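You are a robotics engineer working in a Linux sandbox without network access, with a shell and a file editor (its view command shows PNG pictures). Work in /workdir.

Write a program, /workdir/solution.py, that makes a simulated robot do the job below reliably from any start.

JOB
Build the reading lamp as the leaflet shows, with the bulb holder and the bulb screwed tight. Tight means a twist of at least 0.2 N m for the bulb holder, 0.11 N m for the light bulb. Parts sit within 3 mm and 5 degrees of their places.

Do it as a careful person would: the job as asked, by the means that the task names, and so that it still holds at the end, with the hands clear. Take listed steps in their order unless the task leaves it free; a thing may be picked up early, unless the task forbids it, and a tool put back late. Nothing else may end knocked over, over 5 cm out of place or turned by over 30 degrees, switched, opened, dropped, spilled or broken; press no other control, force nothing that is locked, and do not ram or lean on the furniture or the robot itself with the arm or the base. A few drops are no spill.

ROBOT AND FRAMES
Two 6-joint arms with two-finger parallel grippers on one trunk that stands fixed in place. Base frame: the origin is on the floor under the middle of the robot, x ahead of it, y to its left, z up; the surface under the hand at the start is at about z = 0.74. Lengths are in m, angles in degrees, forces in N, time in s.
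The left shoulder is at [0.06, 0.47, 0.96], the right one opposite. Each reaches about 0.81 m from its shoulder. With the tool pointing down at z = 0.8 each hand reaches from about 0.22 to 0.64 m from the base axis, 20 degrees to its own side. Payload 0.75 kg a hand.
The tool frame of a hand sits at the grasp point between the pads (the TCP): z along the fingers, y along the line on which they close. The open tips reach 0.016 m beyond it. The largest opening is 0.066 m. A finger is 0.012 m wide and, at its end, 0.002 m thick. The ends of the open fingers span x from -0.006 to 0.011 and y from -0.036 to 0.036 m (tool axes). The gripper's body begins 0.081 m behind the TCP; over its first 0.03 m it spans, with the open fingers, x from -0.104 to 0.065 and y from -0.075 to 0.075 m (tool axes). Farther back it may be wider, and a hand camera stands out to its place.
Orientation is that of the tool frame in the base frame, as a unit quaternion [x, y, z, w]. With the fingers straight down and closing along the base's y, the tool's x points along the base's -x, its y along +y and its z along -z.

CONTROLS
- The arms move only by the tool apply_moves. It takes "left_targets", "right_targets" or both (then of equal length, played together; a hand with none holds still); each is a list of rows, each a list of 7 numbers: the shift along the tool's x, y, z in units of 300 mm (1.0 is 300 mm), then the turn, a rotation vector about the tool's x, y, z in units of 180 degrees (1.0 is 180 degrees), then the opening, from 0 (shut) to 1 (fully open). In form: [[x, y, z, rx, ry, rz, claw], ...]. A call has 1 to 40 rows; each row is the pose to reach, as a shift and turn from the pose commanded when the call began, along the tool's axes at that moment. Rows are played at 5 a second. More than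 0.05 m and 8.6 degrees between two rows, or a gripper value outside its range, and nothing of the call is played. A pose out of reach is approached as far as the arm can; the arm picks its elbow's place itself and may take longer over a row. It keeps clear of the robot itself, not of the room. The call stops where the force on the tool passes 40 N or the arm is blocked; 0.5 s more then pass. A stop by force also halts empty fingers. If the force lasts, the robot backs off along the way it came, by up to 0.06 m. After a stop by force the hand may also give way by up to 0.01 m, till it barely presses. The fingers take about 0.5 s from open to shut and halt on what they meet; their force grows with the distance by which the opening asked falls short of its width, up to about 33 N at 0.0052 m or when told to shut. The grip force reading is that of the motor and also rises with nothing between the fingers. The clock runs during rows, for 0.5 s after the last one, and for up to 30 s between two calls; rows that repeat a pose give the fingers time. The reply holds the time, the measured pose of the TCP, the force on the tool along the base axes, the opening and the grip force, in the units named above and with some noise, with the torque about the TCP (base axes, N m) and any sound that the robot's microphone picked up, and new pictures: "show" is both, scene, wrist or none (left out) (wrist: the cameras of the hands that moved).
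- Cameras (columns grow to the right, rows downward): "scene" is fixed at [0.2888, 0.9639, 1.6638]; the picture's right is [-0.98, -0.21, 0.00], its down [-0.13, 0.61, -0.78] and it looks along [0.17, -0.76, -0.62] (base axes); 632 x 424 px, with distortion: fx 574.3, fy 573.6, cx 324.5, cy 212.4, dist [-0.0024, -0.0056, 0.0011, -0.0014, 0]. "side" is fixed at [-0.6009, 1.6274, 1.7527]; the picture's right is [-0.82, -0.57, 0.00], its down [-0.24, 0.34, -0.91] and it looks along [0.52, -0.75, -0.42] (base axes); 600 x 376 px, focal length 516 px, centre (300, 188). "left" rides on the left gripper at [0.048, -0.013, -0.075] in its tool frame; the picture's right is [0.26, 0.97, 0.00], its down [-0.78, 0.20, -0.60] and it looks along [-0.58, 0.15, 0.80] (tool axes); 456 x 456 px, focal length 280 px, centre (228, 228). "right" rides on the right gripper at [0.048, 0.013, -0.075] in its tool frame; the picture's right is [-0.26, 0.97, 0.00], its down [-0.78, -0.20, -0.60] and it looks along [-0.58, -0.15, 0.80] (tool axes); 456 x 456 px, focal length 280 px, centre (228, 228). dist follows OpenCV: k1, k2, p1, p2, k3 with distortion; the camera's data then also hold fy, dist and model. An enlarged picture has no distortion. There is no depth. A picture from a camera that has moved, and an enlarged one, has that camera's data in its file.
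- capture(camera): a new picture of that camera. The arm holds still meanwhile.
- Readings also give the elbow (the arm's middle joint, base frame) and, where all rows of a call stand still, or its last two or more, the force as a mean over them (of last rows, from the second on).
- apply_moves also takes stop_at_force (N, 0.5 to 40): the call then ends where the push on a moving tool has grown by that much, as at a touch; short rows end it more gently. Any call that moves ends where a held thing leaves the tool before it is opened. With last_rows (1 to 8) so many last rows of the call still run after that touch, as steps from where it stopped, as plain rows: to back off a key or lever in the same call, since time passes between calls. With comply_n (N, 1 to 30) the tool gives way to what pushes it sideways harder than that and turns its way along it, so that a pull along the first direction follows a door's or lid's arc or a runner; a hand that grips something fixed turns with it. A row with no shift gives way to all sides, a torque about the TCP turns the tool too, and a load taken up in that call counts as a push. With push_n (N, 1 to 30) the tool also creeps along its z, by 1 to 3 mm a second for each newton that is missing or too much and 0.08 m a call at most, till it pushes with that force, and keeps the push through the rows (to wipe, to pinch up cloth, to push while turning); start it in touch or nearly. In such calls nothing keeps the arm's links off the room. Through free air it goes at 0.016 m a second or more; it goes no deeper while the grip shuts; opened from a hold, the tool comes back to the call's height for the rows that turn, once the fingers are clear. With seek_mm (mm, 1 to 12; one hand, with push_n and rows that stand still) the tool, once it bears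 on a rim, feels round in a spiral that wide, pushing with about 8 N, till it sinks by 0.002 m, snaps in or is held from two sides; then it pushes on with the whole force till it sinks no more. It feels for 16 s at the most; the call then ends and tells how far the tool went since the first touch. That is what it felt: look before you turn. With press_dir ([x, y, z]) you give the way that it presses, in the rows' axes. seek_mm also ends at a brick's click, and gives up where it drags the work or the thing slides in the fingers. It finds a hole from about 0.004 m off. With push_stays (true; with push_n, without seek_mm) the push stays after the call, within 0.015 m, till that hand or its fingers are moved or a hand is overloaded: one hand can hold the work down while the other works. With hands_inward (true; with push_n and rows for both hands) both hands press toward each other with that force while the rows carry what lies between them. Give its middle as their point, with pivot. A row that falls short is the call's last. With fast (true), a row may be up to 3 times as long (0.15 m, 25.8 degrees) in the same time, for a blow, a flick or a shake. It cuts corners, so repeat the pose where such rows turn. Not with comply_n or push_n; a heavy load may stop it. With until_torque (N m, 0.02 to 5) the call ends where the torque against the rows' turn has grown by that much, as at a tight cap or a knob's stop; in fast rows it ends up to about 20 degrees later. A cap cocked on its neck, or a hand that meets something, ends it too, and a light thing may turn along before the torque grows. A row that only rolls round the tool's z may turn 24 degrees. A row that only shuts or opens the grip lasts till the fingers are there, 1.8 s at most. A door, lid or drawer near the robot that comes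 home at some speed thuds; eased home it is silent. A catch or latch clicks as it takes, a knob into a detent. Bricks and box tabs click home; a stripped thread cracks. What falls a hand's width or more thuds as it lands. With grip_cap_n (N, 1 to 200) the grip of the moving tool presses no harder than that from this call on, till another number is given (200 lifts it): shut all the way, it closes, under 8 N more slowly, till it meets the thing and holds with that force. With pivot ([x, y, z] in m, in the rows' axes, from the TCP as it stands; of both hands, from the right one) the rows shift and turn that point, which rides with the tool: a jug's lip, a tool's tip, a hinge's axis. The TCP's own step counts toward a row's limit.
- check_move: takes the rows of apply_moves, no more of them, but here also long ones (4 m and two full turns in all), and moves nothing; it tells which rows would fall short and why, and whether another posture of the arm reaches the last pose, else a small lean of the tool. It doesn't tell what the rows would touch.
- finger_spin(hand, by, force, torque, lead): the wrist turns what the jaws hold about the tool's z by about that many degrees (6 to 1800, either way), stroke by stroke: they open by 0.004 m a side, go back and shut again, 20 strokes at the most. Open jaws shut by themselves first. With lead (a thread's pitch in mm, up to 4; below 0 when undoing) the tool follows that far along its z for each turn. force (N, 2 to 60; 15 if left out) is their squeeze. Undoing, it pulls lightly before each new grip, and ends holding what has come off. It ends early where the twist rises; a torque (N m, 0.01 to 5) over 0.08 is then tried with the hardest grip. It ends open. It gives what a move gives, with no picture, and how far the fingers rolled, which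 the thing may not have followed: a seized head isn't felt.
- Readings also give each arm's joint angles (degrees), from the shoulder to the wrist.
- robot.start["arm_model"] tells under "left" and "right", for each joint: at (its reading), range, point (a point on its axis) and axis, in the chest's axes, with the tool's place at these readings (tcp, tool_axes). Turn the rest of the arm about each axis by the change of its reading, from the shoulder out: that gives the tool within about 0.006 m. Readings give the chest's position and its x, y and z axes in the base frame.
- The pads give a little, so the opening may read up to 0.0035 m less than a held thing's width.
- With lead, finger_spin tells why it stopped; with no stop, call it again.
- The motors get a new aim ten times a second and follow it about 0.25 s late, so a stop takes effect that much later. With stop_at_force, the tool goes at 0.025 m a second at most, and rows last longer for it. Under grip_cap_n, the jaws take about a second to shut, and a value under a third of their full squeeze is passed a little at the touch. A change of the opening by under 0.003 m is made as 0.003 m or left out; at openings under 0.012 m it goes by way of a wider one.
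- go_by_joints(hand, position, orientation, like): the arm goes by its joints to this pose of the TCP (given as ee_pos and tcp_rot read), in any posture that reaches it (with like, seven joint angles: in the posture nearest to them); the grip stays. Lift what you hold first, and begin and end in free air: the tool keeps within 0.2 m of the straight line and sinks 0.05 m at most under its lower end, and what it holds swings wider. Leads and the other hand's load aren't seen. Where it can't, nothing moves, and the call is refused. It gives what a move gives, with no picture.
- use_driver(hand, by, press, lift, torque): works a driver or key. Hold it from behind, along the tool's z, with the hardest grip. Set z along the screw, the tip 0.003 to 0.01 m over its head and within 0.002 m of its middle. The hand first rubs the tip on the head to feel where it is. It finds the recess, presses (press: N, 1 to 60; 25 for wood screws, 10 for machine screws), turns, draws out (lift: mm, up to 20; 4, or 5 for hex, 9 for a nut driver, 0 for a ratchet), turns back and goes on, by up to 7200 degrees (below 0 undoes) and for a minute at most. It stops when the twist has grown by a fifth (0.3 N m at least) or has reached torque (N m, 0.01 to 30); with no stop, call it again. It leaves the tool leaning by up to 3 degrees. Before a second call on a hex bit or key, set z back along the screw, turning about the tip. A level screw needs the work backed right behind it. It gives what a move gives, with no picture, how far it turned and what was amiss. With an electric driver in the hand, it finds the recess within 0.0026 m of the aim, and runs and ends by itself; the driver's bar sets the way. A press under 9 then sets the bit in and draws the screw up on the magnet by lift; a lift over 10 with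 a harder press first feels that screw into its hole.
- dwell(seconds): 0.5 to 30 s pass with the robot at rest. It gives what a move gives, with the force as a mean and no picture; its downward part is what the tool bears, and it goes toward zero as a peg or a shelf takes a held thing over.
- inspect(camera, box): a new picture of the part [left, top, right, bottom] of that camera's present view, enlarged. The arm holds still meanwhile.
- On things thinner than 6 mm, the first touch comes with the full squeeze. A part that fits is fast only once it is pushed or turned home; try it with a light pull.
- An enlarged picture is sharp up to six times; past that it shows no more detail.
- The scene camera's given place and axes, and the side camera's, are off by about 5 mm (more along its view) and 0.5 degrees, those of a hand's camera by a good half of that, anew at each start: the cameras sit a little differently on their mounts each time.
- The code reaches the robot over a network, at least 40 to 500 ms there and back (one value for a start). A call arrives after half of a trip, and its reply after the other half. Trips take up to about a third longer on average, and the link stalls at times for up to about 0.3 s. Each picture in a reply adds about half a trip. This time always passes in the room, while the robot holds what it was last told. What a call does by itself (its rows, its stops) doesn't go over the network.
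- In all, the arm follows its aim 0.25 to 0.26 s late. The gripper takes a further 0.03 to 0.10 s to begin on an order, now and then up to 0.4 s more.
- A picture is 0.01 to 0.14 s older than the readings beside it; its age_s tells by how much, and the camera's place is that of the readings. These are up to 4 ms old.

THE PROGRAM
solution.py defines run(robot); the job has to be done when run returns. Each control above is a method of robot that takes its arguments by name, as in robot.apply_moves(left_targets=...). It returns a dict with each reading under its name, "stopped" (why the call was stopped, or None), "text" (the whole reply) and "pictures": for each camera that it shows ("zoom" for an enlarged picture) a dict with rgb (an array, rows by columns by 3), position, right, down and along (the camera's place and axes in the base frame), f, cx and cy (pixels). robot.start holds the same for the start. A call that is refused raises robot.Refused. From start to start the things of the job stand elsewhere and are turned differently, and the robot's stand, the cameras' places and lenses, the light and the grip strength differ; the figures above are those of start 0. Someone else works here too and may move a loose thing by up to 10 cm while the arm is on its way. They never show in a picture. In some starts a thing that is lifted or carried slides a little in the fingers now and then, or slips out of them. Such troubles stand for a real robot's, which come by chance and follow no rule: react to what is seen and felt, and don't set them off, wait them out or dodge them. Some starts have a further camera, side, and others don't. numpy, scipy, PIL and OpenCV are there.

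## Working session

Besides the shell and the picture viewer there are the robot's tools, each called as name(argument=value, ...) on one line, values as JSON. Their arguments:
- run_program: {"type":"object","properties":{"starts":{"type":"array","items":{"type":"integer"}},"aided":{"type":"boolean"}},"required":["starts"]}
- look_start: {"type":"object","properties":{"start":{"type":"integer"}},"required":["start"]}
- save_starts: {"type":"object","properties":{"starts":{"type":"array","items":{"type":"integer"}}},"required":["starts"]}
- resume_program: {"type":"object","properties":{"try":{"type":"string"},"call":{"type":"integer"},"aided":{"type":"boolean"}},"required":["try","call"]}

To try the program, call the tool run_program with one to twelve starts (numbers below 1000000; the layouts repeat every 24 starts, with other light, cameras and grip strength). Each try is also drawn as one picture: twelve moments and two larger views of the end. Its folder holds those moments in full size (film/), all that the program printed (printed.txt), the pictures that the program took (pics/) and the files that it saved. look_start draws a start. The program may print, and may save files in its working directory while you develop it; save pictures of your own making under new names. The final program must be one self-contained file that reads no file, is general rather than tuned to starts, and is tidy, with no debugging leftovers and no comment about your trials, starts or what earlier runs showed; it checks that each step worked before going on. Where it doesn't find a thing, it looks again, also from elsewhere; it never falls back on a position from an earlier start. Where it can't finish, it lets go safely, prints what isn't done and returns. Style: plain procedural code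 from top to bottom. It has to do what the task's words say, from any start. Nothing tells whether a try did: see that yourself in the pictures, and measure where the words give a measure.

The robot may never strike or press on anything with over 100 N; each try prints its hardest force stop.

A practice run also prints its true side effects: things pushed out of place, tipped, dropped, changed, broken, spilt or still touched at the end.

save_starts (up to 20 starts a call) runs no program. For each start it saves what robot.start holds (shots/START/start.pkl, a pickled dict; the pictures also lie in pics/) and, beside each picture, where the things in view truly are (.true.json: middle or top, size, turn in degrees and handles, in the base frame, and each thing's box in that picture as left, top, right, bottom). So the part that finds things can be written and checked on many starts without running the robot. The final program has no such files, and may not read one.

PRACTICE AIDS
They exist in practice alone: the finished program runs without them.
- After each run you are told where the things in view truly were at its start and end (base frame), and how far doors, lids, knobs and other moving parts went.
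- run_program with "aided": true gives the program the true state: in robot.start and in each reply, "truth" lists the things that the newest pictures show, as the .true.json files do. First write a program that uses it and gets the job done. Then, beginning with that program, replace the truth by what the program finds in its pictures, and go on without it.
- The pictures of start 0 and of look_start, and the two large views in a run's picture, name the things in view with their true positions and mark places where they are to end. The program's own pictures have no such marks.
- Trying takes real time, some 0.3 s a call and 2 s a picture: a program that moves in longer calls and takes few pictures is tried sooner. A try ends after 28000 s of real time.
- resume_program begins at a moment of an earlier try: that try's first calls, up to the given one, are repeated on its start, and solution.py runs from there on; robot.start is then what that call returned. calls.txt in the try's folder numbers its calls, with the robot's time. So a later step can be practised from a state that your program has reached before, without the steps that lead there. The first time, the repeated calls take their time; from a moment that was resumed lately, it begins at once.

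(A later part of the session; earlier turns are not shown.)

```bash
cd /workdir; wc -l src/*.py; ls dev; ls runs | tail -20
```

```text
   60 src/00_head.py
   86 src/10_kin.py
  148 src/20_motion.py
  223 src/30_vision.py
  147 src/35_search.py
   93 src/40_calib.py
   99 src/45_travel.py
  116 src/50_survey.py
  127 src/60_handling.py
  262 src/70_build.py
  136 src/90_run.py
 1497 total
a.png
an2.py
an3.py
an4.py
an5.py
an6.py
b.png
c.png
e1.py
e10.py
e11.py
e12.py
e13.py
e14.py
e15.py
e16.py
e17.py
e18.py
e19.py
e2.py
e20.py
e21.py
e22.py
e23.py
e24.py
e25.py
e26.py
e3.py
e4.py
e5.py
e6.py
e7.py
e8.py
e9.py
hooks.py
job.py
kin.py
ld.py
lib0.py
mk.sh
mot.py
o1.txt
o2.txt
ov.py
sh.py
sheet0.png
sheet1.png
t1.py
t10.py
t11.py
t12.py
t13.py
t14.py
t15.py
t16.py
t17.py
t18.py
t19.py
t2.py
t3.py
t30.py
t31.py
t32.py
t33.py
t34.py
t35.py
t36.py
t4.py
t5.py
t6.py
t7.py
t8.py
t9.py
tab.py
vz.py
029_start3
029_start4
029_start5
029_start6
029_start7
029_start9
030_start9
031_start9
032_start14
032_start15
032_start16
032_start17
032_start18
032_start19
032_start20
032_start21
032_start22
032_start23
032_start3
032_start8
```

```bash
cd /workdir; cat src/00_head.py src/10_kin.py src/20_motion.py
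```

```text
"""Build the reading lamp of the leaflet.

The arms first calibrate themselves by looking at the parts from several postures. The right hand then
slides the foot to where both hands reach it from above. Part by part, a hand finds the part, picks it
up, measures how it lies in the fingers, and sets it on the lamp; holder and bulb are screwed tight.
"""
import math
from collections import Counter

import cv2
import numpy as np
from scipy.linalg import block_diag
from scipy.spatial import ConvexHull
from scipy.spatial.transform import Rotation

MM = 0.001
UP = np.array([0.0, 0.0, 1.0])
TABLE = 0.74
TRAY = TABLE + 6 * MM
HANDS = ("left", "right")
FULL_OPEN = 0.066
ERRORS = 15  # of an arm: joint offsets (6), the camera's shift and turn (6), the gripper's shift (3)
KINDS = {"left": ["collar", "ball", "ring", "drum", "ring", "cone"], "right": ["dish", "holder", "bulb", "sleeve", "shade"]}

# The leaflet's order, and the height of each part's underside above the table (mm).
STEPS = [("collar", 30), ("ball", 42.1), ("ring", 78.3), ("drum", 88.4), ("ring", 112.6), ("cone", 122.8), ("dish", 151),
         ("holder", 155), ("bulb", 175.5), ("sleeve", 155), ("shade", 223)]

# Half sections (radius, height in mm) of the round parts, anticlockwise from the underside.
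BORE = 5.5
SECTION = {
    "rod": [(0, 30), (5, 30), (5, 155), (4, 156), (4, 166), (3, 167), (0, 167)],
    "collar": [(BORE, 0), (26, 0), (26, 8), (21, 10), (14, 11.5), (BORE, 12)],
    "ball": [(BORE, 0)] + [(22 * math.cos(a), 18 + 22 * math.sin(a)) for a in np.linspace(-0.958, 0.958, 9)] + [(BORE, 36)],
    "ring": [(BORE, 0), (16, 0), (17, 1), (17, 9), (16, 10), (BORE, 10)],
    "drum": [(BORE, 0), (20.5, 0), (22, 1.5), (22, 22.5), (20.5, 24), (BORE, 24)],
    "cone": [(BORE, 0), (21, 0), (21, 11), (12, 28), (BORE, 28)],
    "dish": [(BORE, 0), (29.5, 0), (29.5, 14), (26.5, 14), (26.5, 4), (BORE, 4)],
    "holder": [(0, 0), (12.6, 0), (13, 33), (12, 34), (8.3, 34), (7.3, 33), (7.3, 14), (0, 14)],
    "bulb": [(0, 0), (6.8, 0), (6.8, 14), (9, 14), (12.2, 25), (15.4, 34), (16, 41), (15, 48), (11, 55), (5.4, 58.8), (0, 59)],
    "sleeve": [(22, 0), (25, 0), (25, 96), (22, 96)],
    "shade": [(0, 0), (66, 0), (63, 7.4), (57, 14), (43, 24.5), (24, 29), (5, 30.6), (5, 39), (10, 40), (10, 54), (7, 57), (0, 57)],
    "slab": [(0, 0), (60, 0), (60, 30), (0, 30)],  # square, not round
}

# A finger in the tool's axes (x, y behind the pad's tip, z in mm): its corners, and the edges that its camera sees.
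FINGER = [(-1.3, 0, 16.4), (8.4, 0, 16.4), (-1.3, 1.9, 16.4), (8.4, 1.9, 16.4),
          (-26.4, 6.9, -53.6), (22.4, 6.9, -53.6), (-26.4, 33, -53.6), (22.4, 33, -53.6)]
FINGER_EDGES = [(0, 4, 0.03, 0.5), (0, 1, 0.15, 0.85), (3, 7, 0.03, 0.3)]  # corners, and the stretch between them

# Materials, and their colours as ranges of log(red/green), log(green/blue) and log(green), less those of the table.
MATERIAL = {"collar": "brass", "ring": "brass", "dish": "brass", "ball": "cherry", "cone": "cherry", "drum": "pale",
            "rod": "steel", "slab": "pale", "sleeve": "pale", "bulb": "pale", "holder": "black", "shade": "green"}
COLOUR = {"brass": [[(-0.1, 0.35), (0.35, 1.6), (-1.8, 1)], [(-0.2, 0.2), (-0.2, 1), (0.58, 2)]],
          "cherry": [[(0.2, 0.7), (-0.1, 0.5), (-2.6, -0.6)]], "pale": [[(-0.05, 0.06), (-0.1, 0.1), (-1.2, 0.5)]],
          "steel": [[(-0.15, 0.02), (-0.25, 0.02), (-1.6, 0.5)]], "black": [[(-0.2, 0.05), (-0.3, 0.05), (-4, -1.4)]],
          "green": [[(-1, -0.3), (-0.05, 0.45), (-2.2, -0.3)]]}
WORK_AREA = np.array([[0.17, -0.66], [0.8, 0.5]])

state = {}


# ---------------------------------------------------------------- kinematics

def unit(v):
    return np.asarray(v, float) / np.linalg.norm(v)


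def turned(rotvec):
    return cv2.Rodrigues(np.asarray(rotvec, float))[0]


def turn_of(R):
    return Rotation.from_matrix(R).as_rotvec()


def attitude(azimuth, tilt, roll=0.0):
    """Tool axes with the fingers leaning from straight down toward an azimuth (degrees)."""
    return Rotation.from_euler("ZYZ", [azimuth, 180 - tilt, roll], degrees=True).as_matrix()


def load_arm(start, hand):
    model, real = start["arm_model"][hand], [0, 1, 3, 4, 5, 6]
    chest = np.array(start["chest position"])
    tcp = np.array(model["tcp"]) + chest
    axes = Rotation.from_matrix(np.array(model["tool_axes"]).T).as_matrix()
    camera = start["pictures"][hand]
    return {
        "real": real, "at": np.radians(model["at"])[real], "range": np.radians(model["range"])[real],
        "axis": [unit(model["axis"][j]) for j in real], "point": np.array(model["point"])[real] + chest,
        "tcp": tcp, "axes": axes,
        "camera_at": axes.T @ (camera["position"] - tcp), "camera_axes": axes.T @ camera_axes(camera),
        "lens": (camera["rgb"].shape[0], camera["f"]), "tint": np.zeros(3, np.float32),
        "errors": np.zeros(ERRORS), "mount": (np.zeros(6), np.eye(6) * 1e5), "opening": 1.0, "command": None,
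        "held": None, "taken_at": None, "moments": [],
    }


def camera_axes(picture):
    return Rotation.from_matrix(np.array([picture["right"], picture["down"], picture["along"]]).T).as_matrix()


def chain(hand, q):
    """Tool position and axes, joint axes and joint points at the joint angles q."""
    arm = state[hand]
    R, shift, axes, points = np.eye(3), np.zeros(3), [], []
    for axis, point, angle in zip(arm["axis"], arm["point"], q - arm["at"]):
        axes.append(R @ axis)
        points.append(R @ point + shift)
        R = R @ turned(axis * angle)
        shift = points[-1] - R @ point
    return R @ arm["tcp"] + shift, R @ arm["axes"], np.array(axes), np.array(points)


def solve_joints(hand, p, R, q):
    """Joint angles near q that put the tool at p, R."""
    q = np.array(q, float)
    for _ in range(80):
        at, axes_now, axes, points = chain(hand, q)
        miss = np.r_[p - at, turn_of(R @ axes_now.T)]
        if np.abs(miss).max() < 1e-6:
            break
        J = np.vstack([np.cross(axes, at - points).T, axes.T])
        step = np.linalg.solve(J.T @ J + 1e-6 * np.eye(6), J.T @ miss)
        q += step * min(1.0, 0.3 / np.abs(step).max())
    return q


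def true_tool(hand, q, errors=None):
    """Where the tool really is when the joints read q."""
    errors = state[hand]["errors"] if errors is None else errors
    p, R = chain(hand, q + errors[:6])[:2]
    return p + R @ errors[12:], R


def true_joints(hand, p, R, q):
    """The joint readings near q at which the tool really is at p, R."""
    errors = state[hand]["errors"]
    return solve_joints(hand, p - R @ errors[12:], R, q + errors[:6]) - errors[:6]


def true_camera(hand, q, errors=None):
    arm = state[hand]
    errors = arm["errors"] if errors is None else errors
    p, R = true_tool(hand, q, errors)
    return p + R @ (arm["camera_at"] + errors[6:9]), R @ turned(errors[9:12]) @ arm["camera_axes"]


# ---------------------------------------------------------------- moving

class Trouble(Exception):
    """A step that cannot be finished as planned."""


# Half width of each joint's friction band (the shoulder's grows with its load), and the joints' stiffness (N m/rad).
FRICTION = np.radians([0.17, 1.2, 0.42, 0.15, 0.22, 0.2])
STIFFNESS = np.array([140, 190, 210, 30, 40, 14])


def call(name, **arguments):
    try:
        reply = getattr(state["robot"], name)(**arguments)
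    except state["robot"].Refused as refusal:
        raise Trouble(f"the robot refused a move ({refusal})") from None
    state["reading"].update({key: value for key, value in reply.items() if key != "pictures"})
    return reply


def joints(hand):
    """The joint angles as read, refined by the finer reading of the tool's pose."""
    reading = state["reading"]
    coarse = np.radians(reading[hand + "_joint angles"])[state[hand]["real"]]
    R = Rotation.from_quat(reading[hand + "_tcp_rot"]).as_matrix()
    return solve_joints(hand, np.array(reading[hand + "_ee_pos"]), R, coarse)


def tool(hand):
    return true_tool(hand, joints(hand))


def opening(hand):
    return state["reading"][hand + "_gripper_width"]


def bearing(hand, p):
    """The azimuth of p as seen from the hand's shoulder."""
    away = np.asarray(p) - state[hand]["point"][1]
    return math.degrees(math.atan2(away[1], away[0]))


def heading(azimuth):
    return np.array([math.cos(math.radians(azimuth)), math.sin(math.radians(azimuth)), 0])


def posture(hand, p, R):
    """Joint readings that put the tool at p, R with the elbow up, or None if that is out of easy reach."""
    arm = state[hand]
    wrist = p - 0.2 * R[:, 2]
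    if np.linalg.norm(wrist - arm["point"][1]) > 0.594:
        return None
    for pitch in (70, -30):
        q = np.radians([bearing(hand, wrist) * arm["axis"][0][2], 20, 85, 0, pitch, 0])
        _, R0, axes, _ = chain(hand, q)
        q[5] = turn_of(R @ R0.T) @ axes[5]
        q = (true_joints(hand, p, R, q) + np.pi) % (2 * np.pi) - np.pi
        inside = (q > arm["range"][:, 0] + 0.07).all() and (q < arm["range"][:, 1] - 0.07).all()
        if inside and abs(q[3]) < np.radians(100) and np.linalg.norm(true_tool(hand, q)[0] - p) < MM:
            return q
    return None


def sag_and_friction(hand, q):
    """What to add to the command against gravity, and against friction in the way of motion."""
    p, R, axes, points = chain(hand, q)
    weights = [((points[1] + points[2]) / 2, 7.8), ((points[2] + points[4]) / 2, 7.8), (p - 0.13 * R[:, 2], 8.8)]
    shoulder, elbow = (sum(np.cross(at - points[j], -weight * UP) @ axes[j] for at, weight in weights[j - 1:]) for j in (1, 2))
    return -np.radians([0, 0.19 * shoulder, 0.09 * elbow, 0, 0, 0]), FRICTION * [1, 0.45 + 0.07 * abs(shoulder), 1, 1, 1, 1]


def holding_at(hand, q, push=0.0):
    """The joint command that keeps the arm at q, pressing down with a force (N)."""
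    p, _, axes, points = chain(hand, q)
    return q + sag_and_friction(hand, q)[0] - np.cross(axes, p - points) @ UP * push / STIFFNESS


def heed(hand, reply):
    """After a stop, or where a move falls short, the robot holds the hand where it is."""
    if reply["stopped"] or "out of reach" in reply["text"]:
        state[hand]["command"] = chain(hand, holding_at(hand, joints(hand)))[:2]
        raise Trouble(f"the {hand} arm {reply['stopped'] or 'fell short'}")


def play(hand, commands):
    """Send joint commands as rows, and keep track of the commanded pose."""
    arm = state[hand]
    for first in range(0, len(commands), 40):
        p0, R0 = arm["command"]
        poses = [chain(hand, q)[:2] for q in commands[first:first + 40]]
        rows = [np.r_[R0.T @ (p - p0) / 0.3, turn_of(R0.T @ R) / np.pi, arm["opening"]].tolist() for p, R in poses]
        reply = call("apply_moves", **{hand + "_targets": rows})
        arm["command"] = poses[-1]
        heed(hand, reply)


def swing_to(hand, q):
    """Go through free air by the joints; this also makes the commanded pose known exactly."""
    p, R = chain(hand, holding_at(hand, q))[:2]
    reply = call("go_by_joints", hand=hand, position=p.tolist(), orientation=Rotation.from_matrix(R).as_quat().tolist(),
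                 like=np.insert(np.degrees(q), 2, 0).tolist())
    state[hand]["command"] = p, R
    heed(hand, reply)


def glide(hand, p, R=None, step=0.012):
    """Go along a straight line, leading each moving joint by its friction and easing off at the end."""
    path = [joints(hand)]
    p0, R0 = true_tool(hand, path[0])
    turn = np.zeros(3) if R is None else turn_of(R @ R0.T)
    count = math.ceil(1.57 * max(np.linalg.norm(p - p0) / step, np.degrees(np.linalg.norm(turn)) / 4.5)) + 1
    for share in 0.5 - 0.5 * np.cos(np.pi * np.arange(1, count + 1) / count):
        path.append(true_joints(hand, p0 + (p - p0) * share, turned(turn * share) @ R0, path[-1]))
    commands = []
    for i in range(1, count + 1):
        sag, friction = sag_and_friction(hand, path[i])
        way = np.clip((path[min(count, i + 2)] - path[max(0, i - 3)]) / np.radians(0.06), -1, 1)
        commands.append(path[i] + sag + friction * way)
    play(hand, commands + commands[-1:] * 2 + [path[-1] + sag])


def settle(hand, p, R, across=0.5 * MM, along=1.2 * MM, tries=6):
    """Glide to p, R until the hand is there within the given distances, sideways and in height."""
    for _ in range(tries):
        miss = tool(hand)[0] - p
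        if math.hypot(miss[0], miss[1]) < across and abs(miss[2]) < along and np.linalg.norm(turn_of(R @ tool(hand)[1].T)) < 0.02:
            return
        glide(hand, p, R)


def turn_about(hand, q, pivot, axis, degrees, lead=0.0, push=0.0):
    """Turn the hand from q about a line, going along it by the lead for each turn; gives the new q."""
    p, R = true_tool(hand, q)
    commands = []
    for share in np.linspace(0, degrees / 360, math.ceil(abs(degrees) / 8) + 1):
        turn = turned(axis * share * 2 * np.pi)
        q = true_joints(hand, pivot + turn @ (p - pivot) + axis * lead * share, turn @ R, q)
        commands.append(holding_at(hand, q, push))
    play(hand, commands)
    return q


def set_opening(hand, width):
    arm = state[hand]
    arm["opening"] = float(np.clip(width / FULL_OPEN, 0, 1))
    heed(hand, call("apply_moves", **{hand + "_targets": [[0, 0, 0, 0, 0, 0, arm["opening"]]] * 3}))
```

```bash
cd /workdir; cat src/30_vision.py src/35_search.py
```

```text
# ---------------------------------------------------------------- outlines in pictures

def make_view(hand, picture, reading):
    """A hand camera's picture together with the joint angles and the opening at which it was taken."""
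    arm = state[hand]
    R = camera_axes(picture) @ arm["camera_axes"].T
    guess = np.radians(reading[hand + "_joint angles"])[arm["real"]]
    view = {"hand": hand, "q": solve_joints(hand, picture["position"] - R @ arm["camera_at"], R, guess),
            "opening": reading[hand + "_gripper_width"], "f": picture["f"],
            "centre": np.array([picture["cx"], picture["cy"]]) - 0.5,
            "image": cv2.GaussianBlur(np.asarray(picture["rgb"], np.float32), (0, 0), 0.8)}
    return placed_view(view)


def placed_view(view):
    view["eye"], view["axes"] = true_camera(view["hand"], view["q"])
    view["tool"] = true_tool(view["hand"], view["q"])
    view["fingers"] = [ConvexHull(finger_corners(side, view["opening"], 1.2 * MM)).equations for side in (1, -1)]
    return view


def project(view, points):
    local = (points - view["eye"]) @ view["axes"]
    return view["centre"] + view["f"] * local[..., :2] / np.maximum(local[..., 2:], 1e-3)


def sample(image, pixels):
    flat = pixels.reshape(-1, pixels.shape[-2], 2).astype(np.float32)
    values = cv2.remap(image, flat[..., 0], flat[..., 1], cv2.INTER_LINEAR, borderMode=cv2.BORDER_REPLICATE)
    return values.reshape(pixels.shape[:-1] + image.shape[2:])


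def in_frame(view, pixels, margin=3):
    rows, columns = view["image"].shape[:2]
    return (pixels > margin).all(-1) & (pixels < [columns - 1 - margin, rows - 1 - margin]).all(-1)


def thing(kind, p, R=None):
    """A part with the middle of its underside at p."""
    return {"kind": kind, "p": np.array(p, float), "R": np.eye(3) if R is None else R}


def without(parts, part):
    return [other for other in parts if other is not part]


def section(kind):
    return np.array(SECTION[kind], float) * MM


def radius(kind):
    return section(kind)[:, 0].max()


def height(kind):
    return section(kind)[:, 1].max()


def round_outline(kind, eye, spacing):
    """Points and tangents (in the part's axes) of the silhouette and the sharp rims seen from the eye."""
    corners = section(kind)
    sides = np.roll(corners, -1, 0) - corners
    normals = np.c_[sides[:, 1], -sides[:, 0]] / np.linalg.norm(sides, axis=1)[:, None]
    away, bearing = math.hypot(eye[0], eye[1]) + 1e-9, math.atan2(eye[1], eye[0])
    points, tangents = [], []
    for i, (r, z) in enumerate(corners):
        before, after = normals[i - 1], normals[i]
        if r > 0:
            angle = np.linspace(0, 2 * np.pi, max(16, int(2 * np.pi * r / spacing)), endpoint=False)
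            faces = [n[0] * (away * np.cos(angle) - r) + n[1] * (eye[2] - z) > 0 for n in (before, after)]
            convex = before[0] * after[1] - before[1] * after[0] > 0
            seen = ((faces[0] != faces[1]) & convex) | (faces[0] & faces[1] & (before @ after < 0.75))
            c, s = np.cos(angle[seen] + bearing), np.sin(angle[seen] + bearing)
            points.append(np.c_[r * c, r * s, np.full(len(c), z)])
            tangents.append(np.c_[-s, c, 0 * c])
        grazing = (r * after[0] - after[1] * (eye[2] - z)) / (after[0] * away) if after[0] > 0.05 else 2
        if abs(grazing) < 1:
            count = int(np.linalg.norm(sides[i]) / spacing + 0.7)
            line = corners[i] + (np.arange(count)[:, None] + 0.5) / max(count, 1) * sides[i]
            for angle in (bearing + math.acos(grazing), bearing - math.acos(grazing)):
                c, s = math.cos(angle), math.sin(angle)
                points.append(np.c_[line[:, 0] * c, line[:, 0] * s, line[:, 1]])
                tangents.append(np.tile(unit([sides[i][0] * c, sides[i][0] * s, sides[i][1]]), (count, 1)))
    return np.vstack(points), np.vstack(tangents)


def slab_outline(eye, spacing):
    half, top = radius("slab"), height("slab")
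    run = np.arange(-half + spacing, half - spacing / 2, spacing)[:, None]
    points, tangents = [], []
    for out in np.array([[1, 0, 0], [0, 1, 0], [-1, 0, 0], [0, -1, 0]], float):
        along = np.cross(UP, out)
        for z in (top, 0) if eye @ out > half else (top,):
            points.append(out * half + UP * z + run * along)
            tangents.append(np.tile(along, (len(run), 1)))
    return np.vstack(points), np.vstack(tangents)


def hidden_by_part(part, points, eye):
    """Which of the points the part hides from the eye."""
    kind = part["kind"]
    if kind not in state["solids"]:
        solid = np.zeros((900, 460), np.uint8)
        cv2.fillPoly(solid, [np.round(section(kind) / MM * 5 * 16).astype(np.int32) + [0, 16 * 5]], 1, shift=4)
        state["solids"][kind] = cv2.erode(solid, np.ones((3, 3), np.uint8)) > 0
    start = (points - part["p"]) @ part["R"]
    ray = (eye - points) @ part["R"]
    ray /= np.linalg.norm(ray, axis=1)[:, None]
    wide = section(kind)[:, 0].max()
    flat = np.maximum((ray[:, :2] ** 2).sum(1), 1e-6)
    nearest = -(start[:, :2] * ray[:, :2]).sum(1) / flat
    half = wide / np.sqrt(flat)
    near, far = np.maximum(nearest - half, 0.8 * MM), np.clip(nearest + half, 0.8 * MM, 0.4)
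    close = np.linalg.norm(start[:, :2] + nearest[:, None] * ray[:, :2], axis=1) < wide
    steps = near[close, None] + np.maximum(far - near, 0)[close, None] * np.linspace(0, 1, 60)
    local = start[close, None] + steps[..., None] * ray[close, None]
    row = np.clip(local[..., 2] / MM * 5 + 5.5, 0, 899).astype(int)
    column = np.clip(np.hypot(local[..., 0], local[..., 1]) / MM * 5 + 0.5, 0, 459).astype(int)
    close[close] = state["solids"][kind][row, column].any(1)
    return close


def finger_corners(side, opening, grow=0.0):
    corners = np.array(FINGER, float) * MM
    corners += grow * np.sign(corners - corners[:4].mean(0) + [0, 0, 1 * MM])
    return (corners + [0, opening / 2, 0]) * [1, side, 1]


def hidden_by_fingers(view, points):
    hidden = np.zeros(len(points), bool)
    p, R = view["tool"]
    eye, local = (view["eye"] - p) @ R, (points - p) @ R
    for planes in view["fingers"]:
        a = planes[:, :3] @ eye + planes[:, 3]
        b = local @ planes[:, :3].T + planes[:, 3]
        cross = a / np.where(np.abs(a - b) < 1e-12, 1e-12, a - b)
        hidden |= np.where(b < a, cross, 0).max(1) < np.where(b > a, cross, 1).min(1)
    return hidden


def outline(parts, view, others=(), spacing=None):
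    """The visible outline of the parts: points in the base frame, their pixels and the normals there."""
    points, tangents = [], []
    for part in parts:
        eye = (view["eye"] - part["p"]) @ part["R"]
        gap = spacing or max(0.6 * MM, radius(part["kind"]) / 25, 2 * np.linalg.norm(eye) / view["f"])
        local, along = slab_outline(eye, gap) if part["kind"] == "slab" else round_outline(part["kind"], eye, gap)
        points.append(part["p"] + local @ part["R"].T)
        tangents.append(along @ part["R"].T)
    points, tangents = np.vstack(points), np.vstack(tangents)
    for part in list(parts) + list(others):
        keep = ~hidden_by_part(part, points, view["eye"])
        points, tangents = points[keep], tangents[keep]
    pixels = project(view, points)
    along = project(view, points + 1e-4 * tangents) - pixels
    normals = along[:, ::-1] * [1, -1] / (np.linalg.norm(along, axis=1)[:, None] + 1e-12)
    visible = in_frame(view, pixels) & ~hidden_by_fingers(view, points)
    return points, pixels, normals, visible


def find_edges(view, pixels, normals, reach):
    """For each outline point, how far along its normal the best edge lies, and how clear it is (0 to 1)."""
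    step = max(0.5, reach / 16)
    offsets = np.arange(-round(reach / step) - 2, round(reach / step) + 3) * step
    line = pixels[:, None] + offsets[None, :, None] * normals[:, None]
    across = normals[:, None, ::-1] * [1, -1]
    colours = sum(sample(view["image"], line + k * across) for k in (-1.2, 0, 1.2)) / 3
    slope = (colours[:, 2:] - colours[:, :-2]) / (2 * step) / (colours.mean(1, keepdims=True) + 25)
    strength = np.linalg.norm(slope, axis=2)
    middle, offsets = strength[:, 1:-1], offsets[2:-2]
    peak = (middle >= strength[:, :-2]) & (middle > strength[:, 2:])
    clear = middle ** 2 / (middle ** 2 + 0.04 ** 2)
    best = (peak * clear * middle ** 0.25 * np.exp(-(offsets / reach) ** 2)).argmax(1)
    rows = np.arange(len(pixels))
    a, b, c = (strength[rows, best + k] for k in (0, 1, 2))
    fine = np.clip((a - c) / np.minimum(2 * (a - 2 * b + c), -1e-9), -0.5, 0.5)
    return offsets[best] + fine * step, clear[rows, best] * peak[rows, best]


def moved(part, pivot, shift, rotvec):
    R = turned(rotvec)
    return thing(part["kind"], pivot + shift + R @ (part["p"] - pivot), R @ part["R"])


def middle_of(part):
    return part["p"] + part["R"][:, 2] * (section(part["kind"])[0, 1] + height(part["kind"])) / 2


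def fit_outline(parts, views, spread, reaches, others=()):
    """Shift and turn the parts as one body till their outline lies on the edges in the views.

    spread: how far the body may be off (3 shifts, 3 turns); reaches: how far edges are sought (m), pass
    by pass. Gives the moved parts and the share of the outline that found an edge.
    """
    pivot, total, share = middle_of(parts[0]), np.zeros(6), 0.0
    for reach in reaches:
        J, miss, clear, scale = [], [], [], []
        for view in views:
            points, pixels, normals, visible = outline(parts, view, others)
            if visible.sum() < 8:
                continue
            points, pixels, normals = points[visible], pixels[visible], normals[visible]
            per_m = view["f"] / np.median((points - view["eye"]) @ view["axes"][:, 2])
            span = max(reach * per_m, 1.5)
            offset, weight = find_edges(view, pixels, normals, span)
            pull = np.stack([((project(view, points + 1e-5 * e) - pixels) * normals).sum(1) for e in np.eye(3)], 1) / 1e-5
            J.append(np.c_[pull, np.cross(points - pivot, pull)])
            miss.append(offset)
            clear.append(weight)
            scale.append(np.full(len(offset), max(span / 4, 0.5)))
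        if not J:
            return parts, 0.0
        J, miss, clear, scale = np.vstack(J), np.concatenate(miss), np.concatenate(clear), np.concatenate(scale)
        step = np.zeros(6)
        for soft in (4, 2, 1, 1, 1):
            w = clear / (1 + ((miss - J @ step) / (soft * scale)) ** 2) ** 2 / (2 * scale) ** 2
            step = np.linalg.solve((J.T * w) @ J + np.diag(1 / np.square(spread)), (J.T * w) @ miss - total / np.square(spread))
        share = float(np.mean(clear * (np.abs(miss - J @ step) < 1.6 * scale)))
        parts = [moved(part, pivot, step[:3], step[3:]) for part in parts]
        pivot, total = pivot + step[:3], total + step
    return parts, share


# ---------------------------------------------------------------- taking pictures and searching them

def look(hand):
    reply = call("capture", camera=hand)
    return make_view(hand, reply["pictures"][hand], state["reading"])


def look_closely(hand, points):
    """An enlarged picture that takes in the points."""
    size, f = state[hand]["lens"]
    eye, axes = true_camera(hand, joints(hand))
    pixels = project({"eye": eye, "axes": axes, "f": f, "centre": np.full(2, size / 2)}, np.asarray(points))
    low, high = np.clip(pixels.min(0), 0, size), np.clip(pixels.max(0), 0, size)
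    half = np.clip((high - low).max() / 2 + 4, size / 10, size / 2)
    middle = np.clip((low + high) / 2, half, size - half)
    reply = call("inspect", camera=hand, box=[int(round(x)) for x in np.r_[middle - half, middle + half]])
    return make_view(hand, reply["pictures"]["zoom"], state["reading"])


def around(part, margin):
    """Points on a cylinder that encloses the part with a margin."""
    r, angle = radius(part["kind"]) + margin, np.linspace(0, 2 * np.pi, 12, endpoint=False)
    local = [[r * math.cos(a), r * math.sin(a), z] for a in angle for z in (-margin / 2, height(part["kind"]) + margin / 2)]
    return part["p"] + np.array(local) @ part["R"].T


def edge_field(view, shrink):
    """Strength and doubled direction of the edges, and the colours, in the picture shrunk by a factor."""
    cache = view.setdefault("fields", {})
    if shrink not in cache:
        image = cv2.GaussianBlur(view["image"], (0, 0), 0.5 * shrink)
        level = cv2.GaussianBlur(image, (0, 0), 2 * shrink) + 25
        gx, gy = (cv2.Sobel(image, cv2.CV_32F, *way) * (shrink / 8) / level for way in ((1, 0), (0, 1)))
        power = (gx * gx + gy * gy).sum(2) + 0.05 ** 2
        field = np.dstack([(gx * gx - gy * gy).sum(2) / power, 2 * (gx * gy).sum(2) / power])
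        cache[shrink] = cv2.GaussianBlur(field, (0, 0), 0.6 * shrink)
    return cache[shrink]


def hues(image):
    r, g, b = np.moveaxis(np.log(image + 3), -1, 0)
    return np.stack([r - g, g - b, g], -1)


def measure_tint(views):
    """The colour of the table in these pictures: the median of their brighter pixels."""
    pixels = hues(np.concatenate([view["image"][::8, ::8].reshape(-1, 3) for view in views]))
    return np.median(pixels[pixels[:, 2] > np.percentile(pixels[:, 2], 60)], 0)


def colour_field(view, kind):
    """How well each pixel's colour suits the part's material (0 to 1)."""
    cache = view.setdefault("fields", {})
    material = MATERIAL[kind]
    if material not in cache:
        values = hues(view["image"]) - state[view["hand"]]["tint"]
        boxes = np.array(COLOUR[material], np.float32)
        beyond = [np.maximum(np.maximum(box[:, 0] - values, values - box[:, 1]), 0) for box in boxes]
        cache[material] = np.max([1 / (1 + ((gap / np.float32([0.04, 0.07, 0.12])) ** 2).sum(2)) for gap in beyond], 0)
    return cache[material]


def match(view, part, shifts, others=()):
    """How well the part, moved by each of the shifts, matches the picture's edges and colours, and how much of it shows."""
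    kind = part["kind"]
    depth = (middle_of(part) - view["eye"]) @ view["axes"][:, 2]
    if depth < 0.04 or not in_frame(view, project(view, middle_of(part)), -30):
        return np.zeros(len(shifts)), 0.0
    spacing = max(radius(kind) / 7, 2 * MM)
    points, pixels, normals, visible = outline([part], view, others, spacing)
    shown = visible.sum() / len(outline([part], view, (), spacing)[0] if others else points)
    if shown < 0.4:
        return np.zeros(len(shifts)), 0.0
    rim = ConvexHull(pixels).vertices
    low, high = points[rim].min(0), points[rim].max(0)
    middle = (low + high) / 2 if kind != "rod" else points[rim] * UP + part["p"] * (1 - UP)
    inside = np.vstack([(middle + (points[rim] - middle) * share)[visible[rim]] for share in (0.45, 0.8)])
    outside = (middle + (points[rim] - middle) * 1.3)[visible[rim]]
    if len(outside) < 3:
        return np.zeros(len(shifts)), 0.0
    field = edge_field(view, max(1, round(min(radius(kind), 30 * MM) * view["f"] / depth / 13)))
    doubled = np.c_[normals[:, 0] ** 2 - normals[:, 1] ** 2, 2 * normals[:, 0] * normals[:, 1]][visible]
    pixels = project(view, points[visible] + shifts[:, None])
    score = np.maximum(((sample(field, pixels) * doubled).sum(2) * in_frame(view, pixels)).mean(1), 0)
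    score *= 0.15 + 0.85 * sample(colour_field(view, kind), project(view, inside + shifts[:, None])).mean(1)
    if MATERIAL[kind] in ("brass", "cherry", "green"):
        score *= 1 - 0.8 * sample(colour_field(view, kind), project(view, outside + shifts[:, None])).mean(1)
    return score, shown


def best_match(views, body, half, others=()):
    """The best place for a body of parts within a square of this half width, and its mean score in the views."""
    pitch = min(max(radius(body[0]["kind"]) / 12, 1.8 * MM), 3 * MM)
    line = np.linspace(-half, half, 2 * math.ceil(half / pitch) + 1)
    shifts = np.stack(np.meshgrid(line, line, [0.0]), -1).reshape(-1, 3)
    matches = [match(view, part, shifts, without([*body, *others], part)) for view in views for part in body]
    scores = sum(score * shown for score, shown in matches) / max(sum(shown for _, shown in matches), 0.3 + 0.4 * len(matches))
    return float(scores.max()), [thing(part["kind"], part["p"] + shifts[scores.argmax()], part["R"]) for part in body]


def tiles_around(centre, within):
    """Middles and half width of squares that cover the work area within a distance of the centre."""
    tile = 0.05
    count = math.ceil(within / tile - 0.5)
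    steps = [np.array([dx, dy, 0]) * tile for dx in range(-count, count + 1) for dy in range(-count, count + 1)]
    places = [centre + step for step in steps if np.linalg.norm(step) < within + tile * 0.71]
    return [p for p in places if (WORK_AREA[0] < p[:2]).all() and (p[:2] < WORK_AREA[1]).all()], min(tile / 2, within)


def search(views, kind, centre, within, others=(), count=1):
    """The best places for an upright part within a distance of the centre: a list of (score, part)."""
    places, half = tiles_around(centre, within)
    best = []
    for score, (part,) in sorted((best_match(views, [thing(kind, p)], half, others) for p in places), key=lambda entry: -entry[0]):
        if len(best) < count and score > 0 and not any(overlap(part, other) for _, other in best):
            best.append((score, part))
    return best


def search_foot(view, centre, within):
    """The best place and turn for the foot with the lowest of the parts on it."""
    places, half = tiles_around(centre, within)
    matches = (best_match([view], [thing(kind, p + UP * seat, turned(UP * yaw)) for kind, seat in state["built"][:5]], half)
               for p in places for yaw in np.radians(np.arange(0, 90, 7.5)))
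    return max(matches, key=lambda entry: entry[0])[1][0]


def overlap(part, other):
    return np.linalg.norm((part["p"] - other["p"])[:2]) < 0.75 * (radius(part["kind"]) + radius(other["kind"]))


def resting(kind):
    """The height of a part's underside as it is laid out."""
    return TABLE if kind in ("rod", "slab") else TRAY + 4 * MM if kind == "bulb" else TRAY


def identify(views, kinds, centre, within, known=()):
    """Find the parts of these kinds, the clearest first, and no two in one place."""
    candidates = [entry for kind in sorted(set(kinds)) for entry in search(views, kind, np.r_[centre[:2], resting(kind)], within, count=4)]
    parts = []
    for score, part in sorted(candidates, key=lambda entry: -entry[0]):
        wanted = [other["kind"] for other in parts].count(part["kind"]) < kinds.count(part["kind"])
        if score > 0.3 and wanted and not any(overlap(part, other) for other in [*parts, *known]):
            parts.append(part)
    return parts
```

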